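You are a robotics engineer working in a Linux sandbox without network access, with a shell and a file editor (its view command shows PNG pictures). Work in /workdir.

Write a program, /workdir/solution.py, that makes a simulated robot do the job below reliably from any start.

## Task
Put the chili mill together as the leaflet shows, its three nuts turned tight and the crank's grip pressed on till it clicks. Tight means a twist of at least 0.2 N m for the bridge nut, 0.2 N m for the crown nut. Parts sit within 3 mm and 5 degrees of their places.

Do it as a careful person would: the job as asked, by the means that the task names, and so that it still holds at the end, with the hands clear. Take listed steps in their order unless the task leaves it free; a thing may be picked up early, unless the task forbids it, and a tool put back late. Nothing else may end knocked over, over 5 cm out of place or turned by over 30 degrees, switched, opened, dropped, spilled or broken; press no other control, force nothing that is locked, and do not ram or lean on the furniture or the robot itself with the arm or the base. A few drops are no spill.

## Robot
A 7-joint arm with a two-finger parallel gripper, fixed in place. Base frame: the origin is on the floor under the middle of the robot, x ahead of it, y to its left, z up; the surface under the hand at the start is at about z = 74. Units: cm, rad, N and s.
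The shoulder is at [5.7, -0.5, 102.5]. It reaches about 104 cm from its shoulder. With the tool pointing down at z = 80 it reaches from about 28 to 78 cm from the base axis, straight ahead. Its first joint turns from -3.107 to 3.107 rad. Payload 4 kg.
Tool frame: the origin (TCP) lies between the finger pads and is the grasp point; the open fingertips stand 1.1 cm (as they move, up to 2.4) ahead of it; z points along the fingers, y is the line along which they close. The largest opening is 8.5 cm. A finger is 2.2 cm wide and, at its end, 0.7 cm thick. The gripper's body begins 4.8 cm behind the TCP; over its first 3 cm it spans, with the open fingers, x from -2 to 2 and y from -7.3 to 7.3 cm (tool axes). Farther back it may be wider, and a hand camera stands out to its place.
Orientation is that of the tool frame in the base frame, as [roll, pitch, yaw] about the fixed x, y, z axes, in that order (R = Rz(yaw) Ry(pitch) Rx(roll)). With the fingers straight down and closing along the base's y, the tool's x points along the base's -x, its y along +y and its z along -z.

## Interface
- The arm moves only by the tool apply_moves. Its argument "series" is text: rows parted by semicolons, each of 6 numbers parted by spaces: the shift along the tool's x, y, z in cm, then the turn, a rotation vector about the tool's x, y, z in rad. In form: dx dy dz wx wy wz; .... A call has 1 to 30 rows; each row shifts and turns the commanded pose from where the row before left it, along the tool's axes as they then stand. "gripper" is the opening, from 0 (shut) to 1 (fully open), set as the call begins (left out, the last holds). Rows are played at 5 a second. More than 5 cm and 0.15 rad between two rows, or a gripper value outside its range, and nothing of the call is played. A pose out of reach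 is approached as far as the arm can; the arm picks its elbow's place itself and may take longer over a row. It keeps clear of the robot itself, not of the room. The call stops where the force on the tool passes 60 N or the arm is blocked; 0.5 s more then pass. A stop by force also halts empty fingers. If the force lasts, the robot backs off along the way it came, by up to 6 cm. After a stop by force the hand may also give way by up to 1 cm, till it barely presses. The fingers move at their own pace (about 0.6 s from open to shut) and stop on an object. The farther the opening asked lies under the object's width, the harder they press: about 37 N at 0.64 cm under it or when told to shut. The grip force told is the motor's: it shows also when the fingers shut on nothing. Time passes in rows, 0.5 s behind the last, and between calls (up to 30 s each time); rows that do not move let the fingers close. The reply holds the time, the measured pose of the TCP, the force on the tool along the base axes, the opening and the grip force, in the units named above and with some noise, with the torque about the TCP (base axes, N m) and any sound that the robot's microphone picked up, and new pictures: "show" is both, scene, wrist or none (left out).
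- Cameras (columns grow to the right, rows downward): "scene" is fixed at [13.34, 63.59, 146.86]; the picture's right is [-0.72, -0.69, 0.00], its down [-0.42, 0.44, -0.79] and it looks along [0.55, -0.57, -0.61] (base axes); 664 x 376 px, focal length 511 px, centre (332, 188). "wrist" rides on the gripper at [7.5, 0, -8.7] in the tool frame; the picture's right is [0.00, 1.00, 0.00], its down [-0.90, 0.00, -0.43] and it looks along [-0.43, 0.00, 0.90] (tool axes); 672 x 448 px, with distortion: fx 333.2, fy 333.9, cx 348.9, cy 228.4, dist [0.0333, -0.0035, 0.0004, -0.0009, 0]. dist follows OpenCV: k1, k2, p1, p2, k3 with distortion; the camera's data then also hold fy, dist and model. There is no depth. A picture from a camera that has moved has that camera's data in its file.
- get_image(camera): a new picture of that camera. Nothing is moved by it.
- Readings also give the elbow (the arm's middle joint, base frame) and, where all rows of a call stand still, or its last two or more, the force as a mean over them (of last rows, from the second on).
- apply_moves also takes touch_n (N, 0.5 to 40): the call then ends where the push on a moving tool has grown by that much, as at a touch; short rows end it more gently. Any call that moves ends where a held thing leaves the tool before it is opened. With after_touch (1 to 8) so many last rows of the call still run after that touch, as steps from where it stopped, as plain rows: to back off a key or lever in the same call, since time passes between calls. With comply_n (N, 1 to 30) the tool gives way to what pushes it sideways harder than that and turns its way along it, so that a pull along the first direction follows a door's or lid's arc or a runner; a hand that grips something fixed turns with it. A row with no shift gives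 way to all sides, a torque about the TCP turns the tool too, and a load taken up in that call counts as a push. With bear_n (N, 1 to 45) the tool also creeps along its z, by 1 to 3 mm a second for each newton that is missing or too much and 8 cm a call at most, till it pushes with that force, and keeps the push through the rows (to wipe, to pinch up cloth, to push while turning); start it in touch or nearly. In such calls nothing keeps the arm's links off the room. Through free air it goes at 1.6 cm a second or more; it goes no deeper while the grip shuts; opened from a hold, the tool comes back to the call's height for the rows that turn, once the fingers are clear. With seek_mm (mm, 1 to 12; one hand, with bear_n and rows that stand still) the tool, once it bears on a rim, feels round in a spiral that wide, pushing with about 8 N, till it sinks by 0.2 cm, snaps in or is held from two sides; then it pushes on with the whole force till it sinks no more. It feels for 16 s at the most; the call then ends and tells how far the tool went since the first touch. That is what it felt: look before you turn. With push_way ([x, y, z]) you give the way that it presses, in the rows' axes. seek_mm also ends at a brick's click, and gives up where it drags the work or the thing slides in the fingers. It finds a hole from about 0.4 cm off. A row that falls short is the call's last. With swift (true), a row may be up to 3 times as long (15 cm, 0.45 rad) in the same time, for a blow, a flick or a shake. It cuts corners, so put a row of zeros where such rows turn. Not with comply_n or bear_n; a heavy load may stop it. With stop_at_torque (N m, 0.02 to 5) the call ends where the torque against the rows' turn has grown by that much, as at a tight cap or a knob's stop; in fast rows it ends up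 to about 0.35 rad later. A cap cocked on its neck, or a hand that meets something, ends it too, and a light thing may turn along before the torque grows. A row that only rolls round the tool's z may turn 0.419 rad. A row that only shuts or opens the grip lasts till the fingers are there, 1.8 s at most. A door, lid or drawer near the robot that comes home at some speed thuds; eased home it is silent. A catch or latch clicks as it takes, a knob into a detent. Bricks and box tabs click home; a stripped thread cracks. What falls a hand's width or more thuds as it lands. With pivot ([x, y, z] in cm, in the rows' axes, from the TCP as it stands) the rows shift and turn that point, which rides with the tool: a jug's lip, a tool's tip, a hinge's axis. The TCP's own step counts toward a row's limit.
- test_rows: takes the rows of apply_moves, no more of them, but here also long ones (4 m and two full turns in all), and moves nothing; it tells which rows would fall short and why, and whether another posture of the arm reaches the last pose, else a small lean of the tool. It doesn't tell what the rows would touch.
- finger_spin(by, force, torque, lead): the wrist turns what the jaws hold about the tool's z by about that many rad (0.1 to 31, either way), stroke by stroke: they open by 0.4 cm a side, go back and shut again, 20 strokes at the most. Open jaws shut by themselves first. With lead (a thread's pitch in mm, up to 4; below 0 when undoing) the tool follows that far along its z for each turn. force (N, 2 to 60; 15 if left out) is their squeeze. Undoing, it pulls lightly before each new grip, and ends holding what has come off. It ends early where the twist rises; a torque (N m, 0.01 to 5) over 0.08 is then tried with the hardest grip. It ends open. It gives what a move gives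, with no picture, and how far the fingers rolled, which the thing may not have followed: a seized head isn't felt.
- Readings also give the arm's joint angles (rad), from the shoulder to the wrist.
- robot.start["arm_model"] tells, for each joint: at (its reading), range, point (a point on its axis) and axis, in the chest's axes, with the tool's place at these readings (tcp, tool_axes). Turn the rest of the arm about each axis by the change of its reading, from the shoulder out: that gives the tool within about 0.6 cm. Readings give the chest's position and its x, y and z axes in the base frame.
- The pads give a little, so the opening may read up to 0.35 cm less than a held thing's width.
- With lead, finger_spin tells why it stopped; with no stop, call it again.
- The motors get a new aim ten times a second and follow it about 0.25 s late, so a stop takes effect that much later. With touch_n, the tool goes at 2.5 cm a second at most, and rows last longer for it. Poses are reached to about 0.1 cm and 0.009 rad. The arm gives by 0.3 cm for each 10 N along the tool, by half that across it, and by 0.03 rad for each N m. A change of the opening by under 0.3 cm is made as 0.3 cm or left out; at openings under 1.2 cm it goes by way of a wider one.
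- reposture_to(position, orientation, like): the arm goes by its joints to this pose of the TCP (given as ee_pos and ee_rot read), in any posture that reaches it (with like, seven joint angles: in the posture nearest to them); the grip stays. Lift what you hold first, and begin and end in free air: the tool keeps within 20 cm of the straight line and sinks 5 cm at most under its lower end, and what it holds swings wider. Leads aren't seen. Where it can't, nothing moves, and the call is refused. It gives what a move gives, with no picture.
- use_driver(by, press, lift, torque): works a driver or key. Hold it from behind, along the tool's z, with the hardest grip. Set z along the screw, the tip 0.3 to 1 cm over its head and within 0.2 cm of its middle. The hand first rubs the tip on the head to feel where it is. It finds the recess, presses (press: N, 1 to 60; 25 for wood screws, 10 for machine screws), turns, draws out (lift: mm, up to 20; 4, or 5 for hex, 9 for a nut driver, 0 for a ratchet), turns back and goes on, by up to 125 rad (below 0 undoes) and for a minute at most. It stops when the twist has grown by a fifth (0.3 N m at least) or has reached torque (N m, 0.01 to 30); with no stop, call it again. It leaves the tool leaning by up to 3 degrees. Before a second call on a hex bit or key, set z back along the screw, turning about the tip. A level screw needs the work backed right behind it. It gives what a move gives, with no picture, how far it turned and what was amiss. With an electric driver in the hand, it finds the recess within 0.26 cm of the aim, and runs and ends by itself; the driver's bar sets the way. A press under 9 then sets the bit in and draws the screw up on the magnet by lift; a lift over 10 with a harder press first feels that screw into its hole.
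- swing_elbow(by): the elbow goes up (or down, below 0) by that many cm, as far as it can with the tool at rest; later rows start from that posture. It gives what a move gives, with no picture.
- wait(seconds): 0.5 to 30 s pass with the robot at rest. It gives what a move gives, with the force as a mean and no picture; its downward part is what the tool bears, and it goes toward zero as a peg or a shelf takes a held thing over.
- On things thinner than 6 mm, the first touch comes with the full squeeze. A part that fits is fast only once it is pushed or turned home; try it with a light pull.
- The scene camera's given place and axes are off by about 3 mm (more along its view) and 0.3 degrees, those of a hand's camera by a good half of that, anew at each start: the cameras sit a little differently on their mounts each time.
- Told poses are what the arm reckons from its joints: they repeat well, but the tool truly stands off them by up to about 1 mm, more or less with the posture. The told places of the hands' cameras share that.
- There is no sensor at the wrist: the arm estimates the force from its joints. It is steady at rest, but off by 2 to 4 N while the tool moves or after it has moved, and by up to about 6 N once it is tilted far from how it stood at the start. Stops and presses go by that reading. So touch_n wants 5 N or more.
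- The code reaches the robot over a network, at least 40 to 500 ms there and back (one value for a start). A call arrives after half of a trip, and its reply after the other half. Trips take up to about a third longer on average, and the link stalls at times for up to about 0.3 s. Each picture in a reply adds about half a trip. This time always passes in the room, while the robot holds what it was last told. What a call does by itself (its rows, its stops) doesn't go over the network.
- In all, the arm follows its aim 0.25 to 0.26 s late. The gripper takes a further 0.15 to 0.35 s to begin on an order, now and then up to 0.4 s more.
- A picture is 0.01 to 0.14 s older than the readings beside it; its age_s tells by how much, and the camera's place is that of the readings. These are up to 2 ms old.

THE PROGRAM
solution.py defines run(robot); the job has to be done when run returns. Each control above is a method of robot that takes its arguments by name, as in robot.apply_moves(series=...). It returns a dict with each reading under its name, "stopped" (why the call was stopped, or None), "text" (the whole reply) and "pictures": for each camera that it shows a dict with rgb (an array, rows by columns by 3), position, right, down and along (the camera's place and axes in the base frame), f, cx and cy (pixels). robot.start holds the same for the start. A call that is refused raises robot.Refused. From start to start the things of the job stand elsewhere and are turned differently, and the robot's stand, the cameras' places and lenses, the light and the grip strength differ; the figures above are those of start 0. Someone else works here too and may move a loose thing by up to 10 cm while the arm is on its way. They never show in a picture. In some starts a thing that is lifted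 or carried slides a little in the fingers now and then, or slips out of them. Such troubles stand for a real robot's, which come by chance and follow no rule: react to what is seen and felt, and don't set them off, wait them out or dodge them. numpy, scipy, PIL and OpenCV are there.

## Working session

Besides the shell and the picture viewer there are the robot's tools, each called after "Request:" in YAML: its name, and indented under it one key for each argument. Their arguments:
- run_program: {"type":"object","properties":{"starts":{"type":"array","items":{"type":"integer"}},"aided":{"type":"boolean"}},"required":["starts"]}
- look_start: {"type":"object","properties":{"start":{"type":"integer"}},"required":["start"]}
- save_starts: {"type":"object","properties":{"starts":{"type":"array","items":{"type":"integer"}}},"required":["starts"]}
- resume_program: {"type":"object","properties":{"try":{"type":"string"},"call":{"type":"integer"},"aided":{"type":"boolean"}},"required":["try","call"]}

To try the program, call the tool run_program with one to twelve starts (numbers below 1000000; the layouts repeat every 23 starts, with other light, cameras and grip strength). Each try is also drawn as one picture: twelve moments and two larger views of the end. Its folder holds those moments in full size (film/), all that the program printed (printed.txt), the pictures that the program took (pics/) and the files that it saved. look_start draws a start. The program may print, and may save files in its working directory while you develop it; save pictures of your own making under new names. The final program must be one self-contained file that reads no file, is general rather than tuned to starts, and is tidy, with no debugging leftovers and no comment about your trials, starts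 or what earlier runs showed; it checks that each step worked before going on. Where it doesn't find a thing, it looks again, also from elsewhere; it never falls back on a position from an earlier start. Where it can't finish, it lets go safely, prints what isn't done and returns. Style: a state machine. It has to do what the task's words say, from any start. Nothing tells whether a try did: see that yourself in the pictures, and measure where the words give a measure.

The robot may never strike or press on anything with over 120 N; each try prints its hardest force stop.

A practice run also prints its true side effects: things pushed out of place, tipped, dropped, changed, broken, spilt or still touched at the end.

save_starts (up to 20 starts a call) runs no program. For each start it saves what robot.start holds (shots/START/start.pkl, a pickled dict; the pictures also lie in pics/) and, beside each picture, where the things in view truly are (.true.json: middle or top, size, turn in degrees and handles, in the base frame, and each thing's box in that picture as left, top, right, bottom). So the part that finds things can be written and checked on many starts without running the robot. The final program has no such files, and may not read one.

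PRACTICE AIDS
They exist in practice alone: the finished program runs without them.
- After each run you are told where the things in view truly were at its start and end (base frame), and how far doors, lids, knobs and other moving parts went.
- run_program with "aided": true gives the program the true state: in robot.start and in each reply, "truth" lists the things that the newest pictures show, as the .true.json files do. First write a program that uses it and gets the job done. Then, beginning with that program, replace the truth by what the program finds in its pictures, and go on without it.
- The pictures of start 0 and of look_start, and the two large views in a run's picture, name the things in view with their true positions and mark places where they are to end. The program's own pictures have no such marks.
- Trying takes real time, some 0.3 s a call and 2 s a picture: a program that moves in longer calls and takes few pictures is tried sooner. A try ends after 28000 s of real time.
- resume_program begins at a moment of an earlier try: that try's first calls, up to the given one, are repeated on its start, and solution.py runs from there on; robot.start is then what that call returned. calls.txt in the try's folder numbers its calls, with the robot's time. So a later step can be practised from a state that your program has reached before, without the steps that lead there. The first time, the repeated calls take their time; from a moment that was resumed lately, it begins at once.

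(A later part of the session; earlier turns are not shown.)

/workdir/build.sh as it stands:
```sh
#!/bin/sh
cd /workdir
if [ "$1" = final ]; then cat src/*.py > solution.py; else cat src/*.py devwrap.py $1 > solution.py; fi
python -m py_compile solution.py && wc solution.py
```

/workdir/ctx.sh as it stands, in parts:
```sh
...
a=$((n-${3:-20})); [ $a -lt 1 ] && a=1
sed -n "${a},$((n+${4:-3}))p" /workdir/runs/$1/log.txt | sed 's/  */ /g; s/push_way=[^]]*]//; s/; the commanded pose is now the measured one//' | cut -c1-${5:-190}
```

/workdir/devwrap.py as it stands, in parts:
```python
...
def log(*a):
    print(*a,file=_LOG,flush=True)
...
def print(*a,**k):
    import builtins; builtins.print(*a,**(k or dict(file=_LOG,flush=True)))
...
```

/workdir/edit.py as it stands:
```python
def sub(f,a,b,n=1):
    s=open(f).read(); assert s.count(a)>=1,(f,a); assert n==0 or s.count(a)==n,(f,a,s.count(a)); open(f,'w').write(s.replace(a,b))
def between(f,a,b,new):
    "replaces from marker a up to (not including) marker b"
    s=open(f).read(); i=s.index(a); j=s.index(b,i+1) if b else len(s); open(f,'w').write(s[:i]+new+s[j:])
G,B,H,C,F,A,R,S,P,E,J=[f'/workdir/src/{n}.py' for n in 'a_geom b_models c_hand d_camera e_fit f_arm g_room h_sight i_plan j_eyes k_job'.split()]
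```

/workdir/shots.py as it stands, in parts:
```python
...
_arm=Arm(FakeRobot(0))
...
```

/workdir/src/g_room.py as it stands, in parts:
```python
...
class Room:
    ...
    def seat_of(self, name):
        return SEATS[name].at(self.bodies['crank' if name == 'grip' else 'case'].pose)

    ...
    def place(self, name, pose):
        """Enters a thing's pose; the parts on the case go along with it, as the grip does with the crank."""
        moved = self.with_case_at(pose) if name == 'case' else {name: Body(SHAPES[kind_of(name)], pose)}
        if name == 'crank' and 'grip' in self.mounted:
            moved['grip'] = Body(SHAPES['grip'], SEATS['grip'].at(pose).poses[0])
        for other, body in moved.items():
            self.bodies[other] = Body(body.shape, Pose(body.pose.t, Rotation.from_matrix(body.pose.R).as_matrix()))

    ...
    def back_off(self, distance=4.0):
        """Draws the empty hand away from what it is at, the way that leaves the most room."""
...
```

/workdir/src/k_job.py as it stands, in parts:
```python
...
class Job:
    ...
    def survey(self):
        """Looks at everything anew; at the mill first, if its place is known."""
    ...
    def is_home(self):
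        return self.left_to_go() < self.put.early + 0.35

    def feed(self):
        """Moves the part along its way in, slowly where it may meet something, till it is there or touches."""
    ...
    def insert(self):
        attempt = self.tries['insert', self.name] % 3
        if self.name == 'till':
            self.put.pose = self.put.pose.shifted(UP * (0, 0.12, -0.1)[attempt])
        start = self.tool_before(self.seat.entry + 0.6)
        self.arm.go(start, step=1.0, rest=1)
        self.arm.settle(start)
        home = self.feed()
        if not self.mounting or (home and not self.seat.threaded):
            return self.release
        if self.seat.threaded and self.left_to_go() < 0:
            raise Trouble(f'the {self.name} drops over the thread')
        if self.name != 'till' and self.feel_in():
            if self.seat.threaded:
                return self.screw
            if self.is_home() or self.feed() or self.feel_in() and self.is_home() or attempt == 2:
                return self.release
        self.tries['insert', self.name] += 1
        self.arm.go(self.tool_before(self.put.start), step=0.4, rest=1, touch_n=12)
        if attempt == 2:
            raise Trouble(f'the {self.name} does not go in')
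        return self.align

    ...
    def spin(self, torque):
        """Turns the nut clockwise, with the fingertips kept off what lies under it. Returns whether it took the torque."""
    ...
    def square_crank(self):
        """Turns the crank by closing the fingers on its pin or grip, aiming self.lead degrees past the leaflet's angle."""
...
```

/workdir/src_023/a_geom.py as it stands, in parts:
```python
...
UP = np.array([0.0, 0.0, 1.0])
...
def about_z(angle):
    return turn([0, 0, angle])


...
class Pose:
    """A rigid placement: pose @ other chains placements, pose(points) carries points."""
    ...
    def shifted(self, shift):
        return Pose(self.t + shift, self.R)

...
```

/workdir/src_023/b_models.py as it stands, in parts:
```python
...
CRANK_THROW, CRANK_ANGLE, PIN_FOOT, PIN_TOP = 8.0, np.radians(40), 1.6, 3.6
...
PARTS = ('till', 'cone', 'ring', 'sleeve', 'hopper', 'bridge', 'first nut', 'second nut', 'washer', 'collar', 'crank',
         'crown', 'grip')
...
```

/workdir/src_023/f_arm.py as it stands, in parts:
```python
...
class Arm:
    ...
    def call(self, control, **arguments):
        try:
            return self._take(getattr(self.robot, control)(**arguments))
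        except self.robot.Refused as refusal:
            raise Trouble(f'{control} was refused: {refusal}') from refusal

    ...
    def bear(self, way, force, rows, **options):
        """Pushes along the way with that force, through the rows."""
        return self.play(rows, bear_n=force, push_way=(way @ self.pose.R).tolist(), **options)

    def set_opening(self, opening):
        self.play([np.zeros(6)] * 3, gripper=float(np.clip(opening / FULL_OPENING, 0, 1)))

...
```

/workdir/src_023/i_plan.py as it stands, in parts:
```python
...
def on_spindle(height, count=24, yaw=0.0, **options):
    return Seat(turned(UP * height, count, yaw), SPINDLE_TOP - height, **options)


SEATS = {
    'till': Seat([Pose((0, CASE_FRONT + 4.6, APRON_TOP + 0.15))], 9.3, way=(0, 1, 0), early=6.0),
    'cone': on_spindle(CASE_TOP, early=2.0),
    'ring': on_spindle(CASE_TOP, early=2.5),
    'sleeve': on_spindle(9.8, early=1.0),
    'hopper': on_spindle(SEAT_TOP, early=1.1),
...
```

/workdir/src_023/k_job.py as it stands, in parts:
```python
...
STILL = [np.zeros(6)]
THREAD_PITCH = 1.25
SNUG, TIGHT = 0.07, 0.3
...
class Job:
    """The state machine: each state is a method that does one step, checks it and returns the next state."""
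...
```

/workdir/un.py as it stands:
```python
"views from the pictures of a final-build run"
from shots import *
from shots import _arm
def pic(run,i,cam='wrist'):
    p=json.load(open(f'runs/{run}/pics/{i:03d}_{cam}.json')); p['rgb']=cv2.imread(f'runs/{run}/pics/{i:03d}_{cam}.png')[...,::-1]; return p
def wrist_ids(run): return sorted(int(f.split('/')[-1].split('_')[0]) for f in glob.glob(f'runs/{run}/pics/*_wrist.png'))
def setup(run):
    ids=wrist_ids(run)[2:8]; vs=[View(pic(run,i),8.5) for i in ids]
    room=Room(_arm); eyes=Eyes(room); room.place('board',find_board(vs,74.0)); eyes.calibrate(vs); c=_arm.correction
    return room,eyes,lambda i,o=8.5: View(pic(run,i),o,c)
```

```bash
cd /workdir && export OPENBLAS_NUM_THREADS=1 && cat > t18.py <<'E'
from un import *
from shots import _arm
import base64
run='023_start215'; room,eyes,V=setup(run); room.place('case',Pose((41.62,-56.9,75.2),about_z(np.radians(-135))))
for n in PARTS[:-1]: room.place(n,room.seat_of(n).poses[0])
st=dict(bodies={k:(b.pose.t,b.pose.R) for k,b in room.bodies.items()},mounted=list(PARTS[:-2]),corr=(_arm.correction.t,_arm.correction.R))
open('_res.py','w').write(f"RESUME={base64.b64encode(pickle.dumps((543,st)))!r}\n"+'''
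_run0=Job.run
def _run1(j):
    import builtins
    builtins.print('at resume',j.arm.pose.t,j.arm.opening,j.arm.reply['text'])
    del j.survey; j.name='crown'
    j.arm.set_opening(3.9); j.room.back_off(); j.eyes.survey(['leaflet','grip'])
    def go(first):
        def once(): del j.survey; return first
        j.survey=once; _run0(j)
    go(j.check_crank)
    if j.room.loose: return
    for lead in (6,-7):
        log('#### UPSET',lead); keep=j.lead; j.lead=lead; j.square_crank(); j.lead=keep; j.fast.add('crown'); j.tries.clear(); go(j.choose)
Job.run=_run1
''')
E
python t18.py && ./build.sh _res.py
```

```text
  3392  15673 244058 solution.py
```

Request:
resume_program:
  try: "023_start215"
  call: 543
  aided: true

```text
start 215: the program ran to its end; ended at 2050 s after 132 calls; force stops 0; side effects: none; picture: runs/024_start215/film.png
truly, at the start (base frame, cm): mill case middle [39.8, -55.1, 84.3], turned -135.0 degrees; spice till middle [41.3, -26.1, 76.5], turned 16.0 degrees; cone burr middle [55.9, -33.5, 76.8], turned -31.0 degrees; ring burr middle [50.1, -47.5, 76.2], turned 138.0 degrees; spacer sleeve middle [26.6, -37.6, 75.7], turned -40.0 degrees; mill hopper middle [63.8, -37.8, 78.1], turned 37.0 degrees; mill bridge middle [32.1, -76.4, 76.6], turned -135.0 degrees; thrust washer middle [16.9, -68.9, 76.2], turned -135.0 degrees; setting collar middle [3.4, -69.7, 74.5], turned -113.0 degrees; mill crank middle [23.0, -68.1, 76.6], turned 48.0 degrees; bridge nut middle [28.5, -43.6, 75.9], turned 129.0 degrees; bridge nut middle [19.9, -47.9, 75.3], turned -135.0 degrees; crown nut middle [10.0, -75.2, 75.1], turned -111.0 degrees; crank grip middle [14.4, -57.0, 76.6], turned -39.0 degrees
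truly, at the end (base frame, cm): mill case middle [39.8, -55.1, 84.3], turned -135.0 degrees; spice till middle [40.4, -55.9, 78.2], turned -135.0 degrees; cone burr middle [41.6, -57.0, 83.3], turned -41.0 degrees; ring burr middle [41.6, -57.0, 82.7], turned -147.0 degrees; spacer sleeve middle [41.6, -57.0, 86.6], turned -39.0 degrees; mill hopper middle [41.6, -57.0, 85.3], turned -4.0 degrees; mill bridge middle [41.6, -57.0, 88.9], turned -135.0 degrees; setting collar middle [41.6, -56.9, 90.3], turned -161.0 degrees; mill crank middle [41.2, -60.8, 92.6], turned -95.0 degrees; bridge nut middle [45.7, -52.9, 90.0], turned -163.0 degrees; bridge nut middle [37.6, -61.0, 90.0], turned -138.0 degrees; crown nut middle [41.6, -56.9, 93.5], turned -133.0 degrees; crank grip middle [40.8, -64.9, 94.4], turned 87.0 degrees; mill board middle [38.4, -53.8, 75.2], turned -135.0 degrees
at resume [ 41.64 -56.96  94.74] 3.87 time_s: 1712.9
ee_pos: [41.64, -56.96, 94.74]
ee_rot: [-3.133, 0.002, 0.175]
ft_force: [-0.2, 0.5, 0.5]
mean force: [-0.38, 0.36, 0.62]
torque: [0.13, 0.16, -0.08]
width: 3.87
finger_force: 0.0
joint angles: [-1.023, 1.031, -0.038, 0.49, 0.03, 1.628, 1.18]
elbow: [24.3, -31.09, 124.09]
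chest position: [0.0, -0.0, 102.49]
chest axes: [[1.0, 0.0, 0.0], [0.0, 1.0, 0.0], [0.0, 0.0, 1.0]]
fingers rolled: 10.804
strokes: 8
stopped: the twist at the wrist rose to the torque asked for
```

```bash
cd /workdir && grep -E "^==|crank_angle|finger_spin|TROUBLE|####|put together|not done|CRASH|seek|snap" runs/024_start215/log.txt | sed 's/  */ /g; s/push_way=[^]]*]//' | cut -c1-200
```

```text
== check_crank crown
 crank_angle: -43.9 true [-135.0, -138.0] (1.4s)
== square_crank crown
== check_crank crown
 crank_angle: -29.0 true [-135.0, -123.0] (1.6s)
== square_crank crown
== check_crank crown
 crank_angle: -14.8 true [-135.0, -108.0] (1.4s)
== square_crank crown
== check_crank crown
 crank_angle: -1.3 true [-135.0, -94.0] (1.4s)
== square_crank crown
== check_crank crown
 crank_angle: 1.1 true [-135.0, -92.0] (1.3s)
== tighten crown
 #610 t1874 finger_spin by=20 force=15 torque=0.3 lead=1.25 -> [ 41.62 -56.95 95.3 ] F[0.5 0.7 1.3] w3.96 fingers rolled: 1.798 | strokes: 4 | stopped: the twist at the wrist rose to the torque asked 
== check_crank crown
 crank_angle: 1.1 true [-135.0, -93.0] (1.4s)
== verify crown
== choose crown
== plan_mounting grip
== take grip
== lift grip
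== carry grip
== align grip left 4.58
== insert grip left 4.61
 #637 t1953 10 rows bear_n=8  seek_mm=4 -> [ 42.1 -63.3 95.51] F[ 4. -13.6 5.4] w2.79 the tool went since the first touch: [-0.09, 0.01, -0.08]
== release grip left -0.01
== press_grip grip
 #644 t1973 8 rows bear_n=15  -> [ 41.07 -64.86 99. ] F[-1.5 3.5 14.5] w0.00 heard: snap
== verify grip
== choose grip
== check_crank crown
 crank_angle: -0.0 true [-135.0, -94.0] (1.7s)
== report crown
the mill is put together
== finish crown
#### UPSET 6
== square_crank crown
== choose crown
== check_crank crown
 crank_angle: 1.2 true [-135.0, -93.0] (1.8s)
== report crown
the mill is put together
== finish crown
#### UPSET -7
== square_crank crown
== choose crown
== check_crank crown
 crank_angle: -0.8 true [-135.0, -95.0] (1.8s)
== report crown
the mill is put together
== finish crown
```

View /workdir/runs/024_start215/film.png

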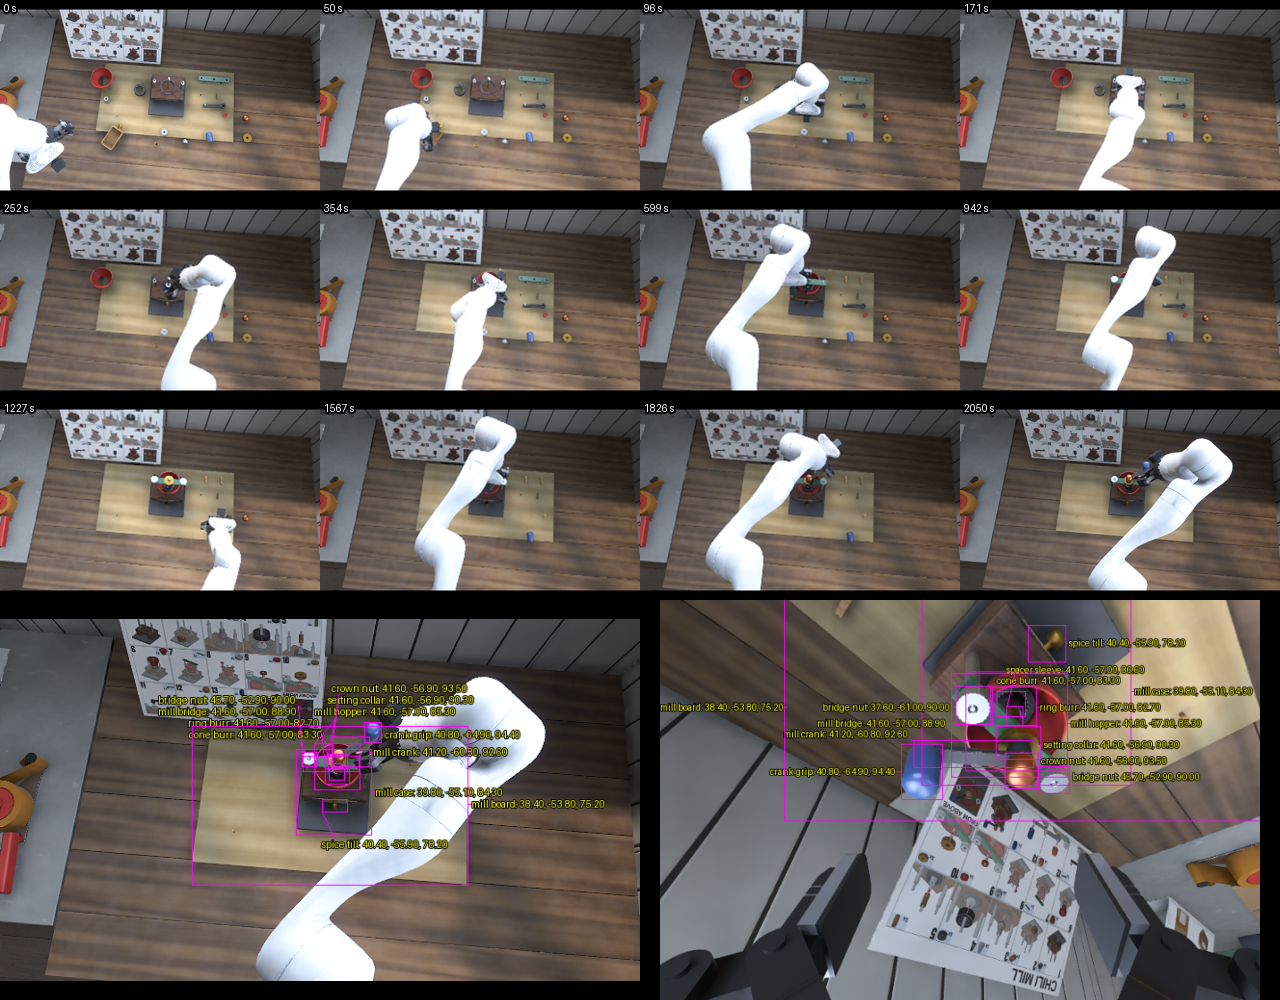

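```bash
cd /workdir && awk '/UPSET/{f=1} f{print}' runs/024_start215/log.txt | sed 's/  */ /g' | cut -c1-170 | head -40; echo; awk '/== square_crank/{n++} n==3||n==4{print}' runs/024_start215/log.txt | sed 's/  */ /g' | cut -c1-170 | head -32; grep -E "crank_angle|gripper=0.04|== tighten" runs/020_start161/log.txt | sed 's/  */ /g' | cut -c1-150
```

```text
#### UPSET 6
== square_crank crown
 #653 t1998 3 rows gripper=0.72 -> [ 35.94 -61. 106.73] F[0.5 0.4 0.8] w6.21 
 #654 t2003 18 rows -> [ 41.77 -64.36 98.9 ] F[-0.1 0.5 -0.9] w6.24 
 #655 t2005 7 rows touch_n=10 -> [ 41.77 -64.42 95.46] F[-1.7 0. 0.9] w6.21 
 #656 t2007 3 rows gripper=0.28 -> [ 41.11 -64.54 95.61] F[-8. 1.5 1.4] w2.76 
 #657 t2009 3 rows gripper=0.49 -> [ 41.12 -64.55 95.61] F[-0.9 0. -0.1] w4.17 
 #658 t2011 6 rows -> [ 41.8 -62.8 99.24] F[-0.2 0. 0. ] w4.17 
SAVED 658
== choose crown
== check_crank crown
 #659 t2013 3 rows gripper=1.0 -> [ 41.8 -62.8 99.2] F[-0.3 0. 0.1] w8.52 
 #660 t2017 18 rows -> [ 38.74 -61.03 101.19] F[-0.3 -0.3 2.3] w8.52 
 #661 picture 22 wrist
 mill_again: share True case [ 41.59 -57.05 75.2 ] -134.66 (0.2s)
 crank_angle: 1.2 true [-135.0, -93.0] (1.8s)
== report crown
the mill is put together
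== finish crown
 #662 t2022 7 rows -> [ 36.35 -61.02 106.71] F[-1.9 0.2 -0.9] w8.52 
#### UPSET -7
== square_crank crown
 #663 t2023 3 rows gripper=0.8 -> [ 36.36 -61.02 106.71] F[-2. 0.2 -0.8] w6.84 
 #664 t2027 17 rows -> [ 40.15 -64.23 98.98] F[ 1.3 -1.6 0.3] w6.84 
 #665 t2030 8 rows touch_n=10 -> [ 40.17 -64.23 95.35] F[-0.6 -0.3 0.6] w6.84 
 #666 t2031 2 rows -> [ 40.03 -64.28 95.52] F[-1. 0.5 1.2] w6.84 
 #667 t2032 2 rows -> [ 40.1 -64.19 95.4 ] F[-1.3 -0.2 1.7] w6.84 
 #668 t2034 3 rows gripper=0.28 -> [ 41.04 -64.26 95.66] F[ 9.1 -6.2 0.5] w2.76 
 #669 t2037 3 rows gripper=0.49 -> [ 41.01 -64.26 95.67] F[-1.2 -1.2 0.1] w4.20 
 #670 t2038 5 rows -> [ 38.81 -61.73 98.39] F[-0.4 -0.9 -0.1] w4.20 
SAVED 670
== choose crown
== check_crank crown
 #671 t2040 2 rows -> [ 38.79 -61.73 99.48] F[-1. 0.3 -0.9] w4.20 
 #672 t2042 3 rows gripper=1.0 -> [ 38.79 -61.72 99.49] F[-1.1 0.3 -1. ] w8.52 
 #673 t2046 17 rows -> [ 38.01 -60.97 101.25] F[2.1 0.2 0.4] w8.52 
 #674 picture 23 wrist
 mill_again: share True case [ 41.57 -57.02 75.2 ] -134.67 (0.2s)
 crank_angle: -0.8 true [-135.0, -95.0] (1.8s)
== report crown

== square_crank crown
 #583 t1792 3 rows gripper=0.79 -> [ 37.49 -60.83 101.24] F[ 0.8 -0.6 -0.6] w6.72 
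 #584 t1796 18 rows -> [ 41.12 -64.32 98.97] F[-0.1 -0.9 -0.1] w6.72 
 #585 t1798 7 rows touch_n=10 -> [ 41.11 -64.32 95.49] F[ 0.2 -0.3 -0.2] w6.72 
 #586 t1800 2 rows -> [ 41.13 -64.34 95.51] F[-0.8 -0.2 -0.8] w6.72 
 #587 t1801 2 rows -> [ 41.07 -64.46 95.52] F[ 0.1 -0.4 0.1] w6.72 
 #588 t1803 3 rows gripper=0.04 -> [ 41.05 -64.43 95.55] F[ 0.5 -0.6 -1.2] w0.81 
 #589 t1805 3 rows gripper=0.24 -> [ 41.05 -64.43 95.54] F[ 0.2 -0.6 -1.2] w2.04 
 #590 t1807 6 rows -> [ 41.18 -62.92 99.25] F[ 0.9 -1.2 0.7] w2.01 
== check_crank crown
 #591 t1809 3 rows gripper=1.0 -> [ 41.18 -62.91 99.21] F[ 0.9 -1.1 0.7] w8.52 
 #592 t1813 18 rows -> [ 38.41 -60.97 101.28] F[-0.1 -0.8 -0.1] w8.52 
 #593 picture 10 wrist
 mill_again: share True case [ 41.6 -57.05 75.2 ] -134.52 (0.2s)
 crank_angle: -1.3 true [-135.0, -94.0] (1.4s)
== square_crank crown
 #594 t1817 3 rows gripper=0.4 -> [ 38.41 -60.98 101.28] F[-0.2 -0.9 -0.1] w3.36 
 #595 t1821 18 rows -> [ 41.34 -64.45 98.94] F[1. 1.2 0.5] w3.36 
 #596 t1824 7 rows touch_n=10 -> [ 41.34 -64.3 95.61] F[ 1.9 -0.4 0.1] w3.36 
 #597 t1825 2 rows -> [ 41.25 -64.41 95.55] F[-0.4 -0.5 0.1] w3.36 
 #598 t1826 2 rows -> [ 41.32 -64.33 95.54] F[-2. 0. -0.4] w3.36 
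 #599 t1828 3 rows gripper=0.04 -> [ 41.32 -64.33 95.55] F[-1. 1.2 1.5] w0.81 
 #600 t1830 3 rows gripper=0.24 -> [ 41.32 -64.33 95.55] F[-1. 1.2 1.6] w2.04 
 #601 t1832 5 rows -> [ 41.41 -62.78 99.23] F[ 0. 0.5 -1.7] w2.01 
== check_crank crown
 #602 t1834 3 rows gripper=1.0 -> [ 41.41 -62.78 99.19] F[ 0.1 0.6 -1.7] w8.49 
 #603 t1838 18 rows -> [ 38.62 -61. 101.24] F[ 1.6 -1.5 0.7] w8.49 
 #604 picture 11 wrist
 mill_again: share True case [ 41.58 -57.05 75.2 ] -134.49 (0.2s)
 crank_angle: 1.1 true [-135.0, -92.0] (1.3s)
== tighten crown
 #605 t1842 3 rows gripper=0.54 -> [ 38.64 -60.98 101.25] F[ 1.6 -1.5 0.7] w4.59 
 crank_angle: -7.2 true [-90.0, -58.0] (0.4s)
 #480 t1496 3 rows gripper=0.04 -> [74.65 -6.95 95.62] F[-0.7 -2.8 2.4] w0.80 
 crank_angle: -0.9 true [-90.0, -51.0] (0.4s)
 #489 t1511 3 rows gripper=0.04 -> [74.81 -6.74 95.56] F[-0.5 -1.3 1.6] w0.80 
 crank_angle: 0.5 true [-90.0, -50.0] (0.4s)
== tighten crown
 crank_angle: -3.0 true [-90.0, -53.0] (0.4s)
 #511 t1628 3 rows gripper=0.04 -> [74.51 -7.08 95.51] F[-4.6 -1.3 3.2] w0.80 
 crank_angle: -2.5 true [-90.0, -53.0] (0.4s)
 #520 t1645 3 rows gripper=0.04 -> [74.63 -7.02 95.48] F[-5.2 -2.5 2. ] w0.80 
 crank_angle: -1.6 true [-90.0, -52.0] (0.4s)
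== tighten crown
 crank_angle: -2.3 true [-90.0, -53.0] (0.4s)
```

```bash
cd /workdir && export OPENBLAS_NUM_THREADS=1 && python - <<'E'
from edit import *
sub(J,'''        home = self.feed()
        if not self.mounting or''','''        home = self.feed()
        if self.name == 'grip' and self.mounting and not home:
            self.arm.bear(self.seat.way, 8, STILL * 8)  # feeling round with the grip on its pin would turn the crank
            home = self.is_home()
        if not self.mounting or''')
s=open('t18.py').read()
a=s.index("    j.arm.set_opening(3.9)"); b=s.index("Job.run=_run1")
s=s[:a]+'''    j.arm.go(j.arm.pose.shifted(0.7*UP),rest=1); j.arm.call('finger_spin',by=-20,force=15,lead=-THREAD_PITCH); j.arm.set_opening(3.9); j.spin(SNUG); j.eyes.survey(['leaflet','grip'])
    def go(first):
        def once(): del j.survey; return first
        j.survey=once; _run0(j)
    go(j.check_crank)
    if j.room.loose: return
    log('#### SHIFTED AIM'); SEATS['crank']=on_spindle(15.7,1,CRANK_ANGLE-np.radians(4.5)); go(j.choose)
'''+s[b:]
open('t18.py','w').write(s)
E
python names.py && python t18.py && ./build.sh _res.py
```

```text
undefined set()
no attr {'CELL', 'SIGHT'}
unused set()
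  3394  15697 244316 solution.py
```

Request:
resume_program:
  try: "023_start215"
  call: 543
  aided: true

```text
start 215: the program ran to its end; ended at 2373 s after 175 calls; force stops 0; side effects: none; picture: runs/025_start215/film.png
truly, at the start (base frame, cm): mill case middle [39.8, -55.1, 84.3], turned -135.0 degrees; spice till middle [41.3, -26.1, 76.5], turned 16.0 degrees; cone burr middle [55.9, -33.5, 76.8], turned -31.0 degrees; ring burr middle [50.1, -47.5, 76.2], turned 138.0 degrees; spacer sleeve middle [26.6, -37.6, 75.7], turned -40.0 degrees; mill hopper middle [63.8, -37.8, 78.1], turned 37.0 degrees; mill bridge middle [32.1, -76.4, 76.6], turned -135.0 degrees; thrust washer middle [16.9, -68.9, 76.2], turned -135.0 degrees; setting collar middle [3.4, -69.7, 74.5], turned -113.0 degrees; mill crank middle [23.0, -68.1, 76.6], turned 48.0 degrees; bridge nut middle [28.5, -43.6, 75.9], turned 129.0 degrees; bridge nut middle [19.9, -47.9, 75.3], turned -135.0 degrees; crown nut middle [10.0, -75.2, 75.1], turned -111.0 degrees; crank grip middle [14.4, -57.0, 76.6], turned -39.0 degrees
truly, at the end (base frame, cm): mill case middle [39.8, -55.1, 84.3], turned -135.0 degrees; spice till middle [40.4, -55.9, 78.2], turned -135.0 degrees; cone burr middle [41.6, -57.0, 83.3], turned -41.0 degrees; ring burr middle [41.6, -57.0, 82.7], turned -147.0 degrees; spacer sleeve middle [41.6, -57.0, 86.6], turned -39.0 degrees; mill hopper middle [41.5, -57.0, 85.3], turned -4.0 degrees; mill bridge middle [41.6, -57.0, 88.9], turned -135.0 degrees; setting collar middle [41.6, -56.9, 90.3], turned -163.0 degrees; mill crank middle [40.9, -60.8, 92.6], turned -101.0 degrees; bridge nut middle [45.7, -52.9, 90.0], turned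 -162.0 degrees; bridge nut middle [37.6, -61.0, 90.0], turned -138.0 degrees; crown nut middle [41.6, -57.0, 93.5], turned -136.0 degrees; crank grip middle [40.2, -64.8, 94.4], turned 80.0 degrees; mill board middle [38.4, -53.8, 75.2], turned -135.0 degrees
at resume [ 41.64 -56.96  94.74] 3.87 time_s: 1712.9
ee_pos: [41.64, -56.96, 94.74]
ee_rot: [-3.133, 0.002, 0.175]
ft_force: [-0.2, 0.5, 0.5]
mean force: [-0.38, 0.36, 0.62]
torque: [0.13, 0.16, -0.08]
width: 3.87
finger_force: 0.0
joint angles: [-1.023, 1.031, -0.038, 0.49, 0.03, 1.628, 1.18]
elbow: [24.3, -31.09, 124.09]
chest position: [0.0, -0.0, 102.49]
chest axes: [[1.0, 0.0, 0.0], [0.0, 1.0, 0.0], [0.0, 0.0, 1.0]]
fingers rolled: 10.804
strokes: 8
stopped: the twist at the wrist rose to the torque asked for
```

```bash
cd /workdir && head -12 runs/025_start215/log.txt | sed 's/  */ /g' | cut -c1-200; grep -E "^==|crank_angle|finger_spin|TROUBLE|####|put together|not done|CRASH|bear_n|snap" runs/025_start215/log.txt | sed 's/  */ /g; s/push_way=[^]]*]//' | cut -c1-220; awk '/== insert grip/{f=1} f&&/== press/{exit} f{print}' runs/025_start215/log.txt | sed 's/  */ /g; s/push_way=[^]]*]//' | cut -c1-220
```

```text
 #544 t1714 2 rows -> [ 41.62 -56.96 95.46] F[-0.1 0. -0.8] w3.87 
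KEYS ['stopped', 'text', 'time_s', 'ee_pos', 'ee_rot', 'ft_force', 'mean force', 'torque', 'width', 'finger_force', 'joint angles', 'elbow', 'chest position', 'chest axes', 'fingers rolled', 'strokes'
 #545 t1787 finger_spin by=-20 force=15 lead=-1.25 -> [ 41.67 -56.94 95.8 ] F[-1.1 -0.1 1.1] w3.87 fingers rolled: -14.137 | strokes: 6
 #546 t1788 3 rows gripper=0.46 -> [ 41.67 -56.94 95.8 ] F[-1.2 -0.1 1.2] w3.87 
 #547 t1852 finger_spin by=20 force=15 torque=0.07 lead=1.25 -> [ 41.66 -56.99 95.43] F[-0.2 1. 1. ] w3.87 fingers rolled: 14.835 | strokes: 5
 #548 t1853 2 rows -> [ 41.64 -56.99 95.53] F[-0.5 1.7 0.7] w3.87 
 #549 t1877 finger_spin by=20 force=15 torque=0.07 lead=1.25 -> [ 41.57 -56.94 95.55] F[-0.7 -1.4 0.7] w3.93 fingers rolled: 0.716 | strokes: 2 | stopped: the twist at the wrist rose to the torque ask
 #550 t1878 3 rows gripper=0.46 -> [ 41.57 -56.94 95.54] F[-0.6 -1.4 0.7] w3.93 
 #551 t1880 5 rows -> [ 40.07 -54.55 98.34] F[-1.2 -1.2 0.5] w3.93 
 #552 t1883 3 rows gripper=1.0 -> [ 40.09 -54.55 98.35] F[-1.1 -1.5 -0.5] w8.52 
 #553 t1885 7 rows -> [ 45.41 -29.08 100.99] F[-2.7 -0.9 2.2] w8.52 
 #554 picture 0 wrist
 #545 t1787 finger_spin by=-20 force=15 lead=-1.25 -> [ 41.67 -56.94 95.8 ] F[-1.1 -0.1 1.1] w3.87 fingers rolled: -14.137 | strokes: 6
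 #547 t1852 finger_spin by=20 force=15 torque=0.07 lead=1.25 -> [ 41.66 -56.99 95.43] F[-0.2 1. 1. ] w3.87 fingers rolled: 14.835 | strokes: 5
 #549 t1877 finger_spin by=20 force=15 torque=0.07 lead=1.25 -> [ 41.57 -56.94 95.55] F[-0.7 -1.4 0.7] w3.93 fingers rolled: 0.716 | strokes: 2 | stopped: the twist at the wrist rose to the torque asked for
== check_crank crown
 crank_angle: -44.5 true [-135.0, -139.0] (1.4s)
== square_crank crown
== check_crank crown
 crank_angle: -29.6 true [-135.0, -124.0] (1.5s)
== square_crank crown
== check_crank crown
 crank_angle: -15.3 true [-135.0, -109.0] (1.4s)
== square_crank crown
== check_crank crown
 crank_angle: -0.6 true [-135.0, -95.0] (1.5s)
== square_crank crown
== check_crank crown
 crank_angle: 0.9 true [-135.0, -93.0] (1.5s)
== tighten crown
 #614 t2023 finger_spin by=20 force=15 torque=0.3 lead=1.25 -> [ 41.58 -56.98 95.24] F[-1.1 -0.9 0.7] w3.87 fingers rolled: 0.384 | strokes: 2 | stopped: the twist at the wrist rose to the torque asked for
== check_crank crown
 crank_angle: 0.5 true [-135.0, -93.0] (1.5s)
== verify crown
== choose crown
== plan_mounting grip
== take grip
== lift grip
== carry grip
== align grip left 4.59
== insert grip left 4.65
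 #643 t2085 8 rows bear_n=8  -> [ 41.99 -63.34 98.09] F[-0.5 1.2 7.3] w2.79 
 #644 t2090 10 rows bear_n=8  seek_mm=4 -> [ 42.18 -63.38 96.2 ] F[-1.2 -0.2 2.7] w2.79 the tool went since the first touch: [0.19, -0.03, -1.86] | stopped in row 10: it sank and bears again, or is held from two sides
== release grip left 0.03
== press_grip grip
 #650 t2108 8 rows bear_n=15  -> [ 41.18 -65.11 98.96] F[-2.7 2.2 16.2] w0.00 heard: snap
== verify grip
== choose grip
== check_crank crown
 crank_angle: 1.3 true [-135.0, -93.0] (1.8s)
== report crown
the mill is put together
== finish crown
#### SHIFTED AIM
== choose crown
== check_crank crown
 crank_angle: 5.9 true [-135.0, -93.0] (1.7s)
== square_crank crown
== check_crank crown
 crank_angle: 4.9 true [-135.0, -94.0] (1.6s)
== square_crank crown
== check_crank crown
 crank_angle: 3.2 true [-135.0, -96.0] (1.8s)
== square_crank crown
== check_crank crown
 crank_angle: 1.5 true [-135.0, -98.0] (1.8s)
== tighten crown
 #701 t2301 finger_spin by=20 force=15 torque=0.3 lead=1.25 -> [ 41.59 -56.96 95.41] F[0. 0.8 0.6] w3.84 fingers rolled: 8.465 | strokes: 9
== check_crank crown
 crank_angle: -0.7 true [-135.0, -100.0] (1.7s)
== tighten crown
 #712 t2359 finger_spin by=20 force=15 torque=0.3 lead=1.25 -> [ 41.63 -57.03 95.44] F[1.3 0.9 1.6] w3.93 fingers rolled: 1.798 | strokes: 5 | stopped: the twist at the wrist rose to the torque asked for
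== check_crank crown
 crank_angle: -1.4 true [-135.0, -101.0] (1.8s)
== report crown
the mill is put together
== finish crown
== insert grip left 4.65
 #639 t2077 4 rows -> [ 42.07 -63.36 98.72] F[-2.1 0.8 -0.3] w2.79 
 #640 t2078 2 rows -> [ 41.97 -63.41 98.78] F[-0.8 -0.5 0.1] w2.79 
 #641 t2080 2 rows -> [ 41.99 -63.34 98.77] F[-2. -0.2 1. ] w2.79 
 #642 t2083 14 rows touch_n=6.0 -> [ 41.99 -63.36 98.1 ] F[-0.2 0.3 2. ] w2.79 stopped in row 13: TOUCH
 #643 t2085 8 rows bear_n=8  -> [ 41.99 -63.34 98.09] F[-0.5 1.2 7.3] w2.79 
 #644 t2090 10 rows bear_n=8  seek_mm=4 -> [ 42.18 -63.38 96.2 ] F[-1.2 -0.2 2.7] w2.79 the tool went since the first touch: [0.19, -0.03, -1.86] | stopped in row 10: it sank and bears again, or is held from two sides
== release grip left 0.03
 #645 t2091 3 rows gripper=0.42 -> [ 42.19 -63.37 96.17] F[-1.9 1.2 1. ] w3.60 
 #646 t2093 5 rows -> [ 44.06 -60.6 98.4 ] F[-2.2 -0.9 0.3] w3.60 
```

```bash
cd /workdir && export OPENBLAS_NUM_THREADS=1 && python names.py && ./build.sh final && rm -rf src_026 && cp -r src src_026 && grep -nE "DEV ONLY|open\(|pickle|truth|RESUME" solution.py | cut -c1-120; awk 'length>130' solution.py | wc -l; grep -n "#" solution.py | grep -v -- "# ----" | cut -c1-140 | head
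```

```text
undefined set()
no attr {'CELL', 'SIGHT'}
unused set()
  3297  15234 233965 solution.py
4
2159:            self.arm.bear(self.seat.way, 8, STILL * 8)  # feeling round with the grip on its pin would turn the crank
2370:?|sj+fAhPa*!ZpF_cktVKfCdV|MFuSkN)uYZrt}H4{zLg^cOe2{L_EFacBFNH-2vK|Jd-J`q&2hzV(ft{db?<c=-GN?Z(HI=Ehfl|G#d0_=o=T@;B}M-czUl
2371:x1EhEfBKzIU0L~;&s`k<;N?#@KYsbaFZ|V0_kTj)8sg*2&wb6WUEcif|N8Rr@poMQ_doh?FaN6ck*#lS{PI(;=g*U~*&4dt+gU%2%`s+^WP4~siq_sAOa}9$
2372:5z7l7c*mTG;q95Xm{P0HofPS>vXj>?n4><dgLL?2px#g4cY0u58_JbNb+Gv^#(3`?#1^Bj<2LV+%PHJV9)D|v95h>Lax>JEhw1T$?gO_E!?O?8mM`Q{ZT032
2373:U_9nOFtJa!qp%u*52elXG^%m-U^fk^djExunR=5m?f#SJ382aP-{Y#OBkB&wHc;xL6Zd^?F?{gc{dw#(y1sVC*_yvI%GYB(rElG7F?H*AmXl#+LF4@f@v{d#
2374:_U2#gxOG{FbEv1$eXh{%F821|TOiQkm%*}r`Y*qBG$hfteZHyv!~EtGXGixx`wdp@>ziNX&c@2$ufKk{@yd-Q`_cM#zj)_OawdnLZUx%yQ{L6n;_iC%jC1Yf
2375:U#GF=8*eHHU$=Do$8LVs8=c7fuzeTg+q3HTsgvLT$uzt^{t-IB7X~Si)t5fk8=NEO2|9meew;2J8aM74-o$R^t=+S{m&m8jeuRZc`Dyz3^iqE(OfsXVb*gkr
2377:ioPbz-*}h5zPx8#Xf-nMwI9F4c1|nrpLm{&Uo5QnVQ@P<YOiLq?#A|&V16MpEYE9p8EnzN-A&R<Z@*YKx&7eZpw^4}Ve&0Ubn+S9`X2E4zJL0n9{dga>uH;;
2378:ea*oenbrBD4+LrBQ@#6E4<Gx8K06s^z5TPr`TCi8>%3|yi>4RvzEF!#TsgvP^VW3r&Tj44vFII`-0k?c^A|s_ivRu%e~a{MH}mg0ymjXHFH&&jAC4xcPN4dS
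2379:_PSmC?zM+Lr+=|Ax;L9#+WnO${^8jVz}YX27XR+m)rDvFo?Yzz#LqQm&)%B8wD*l0Km5Mm#PPc?Ju`zZT|W&!{K7Z=<zN58|NHMAt$*NyYx13ME7r#TpRSXC
```

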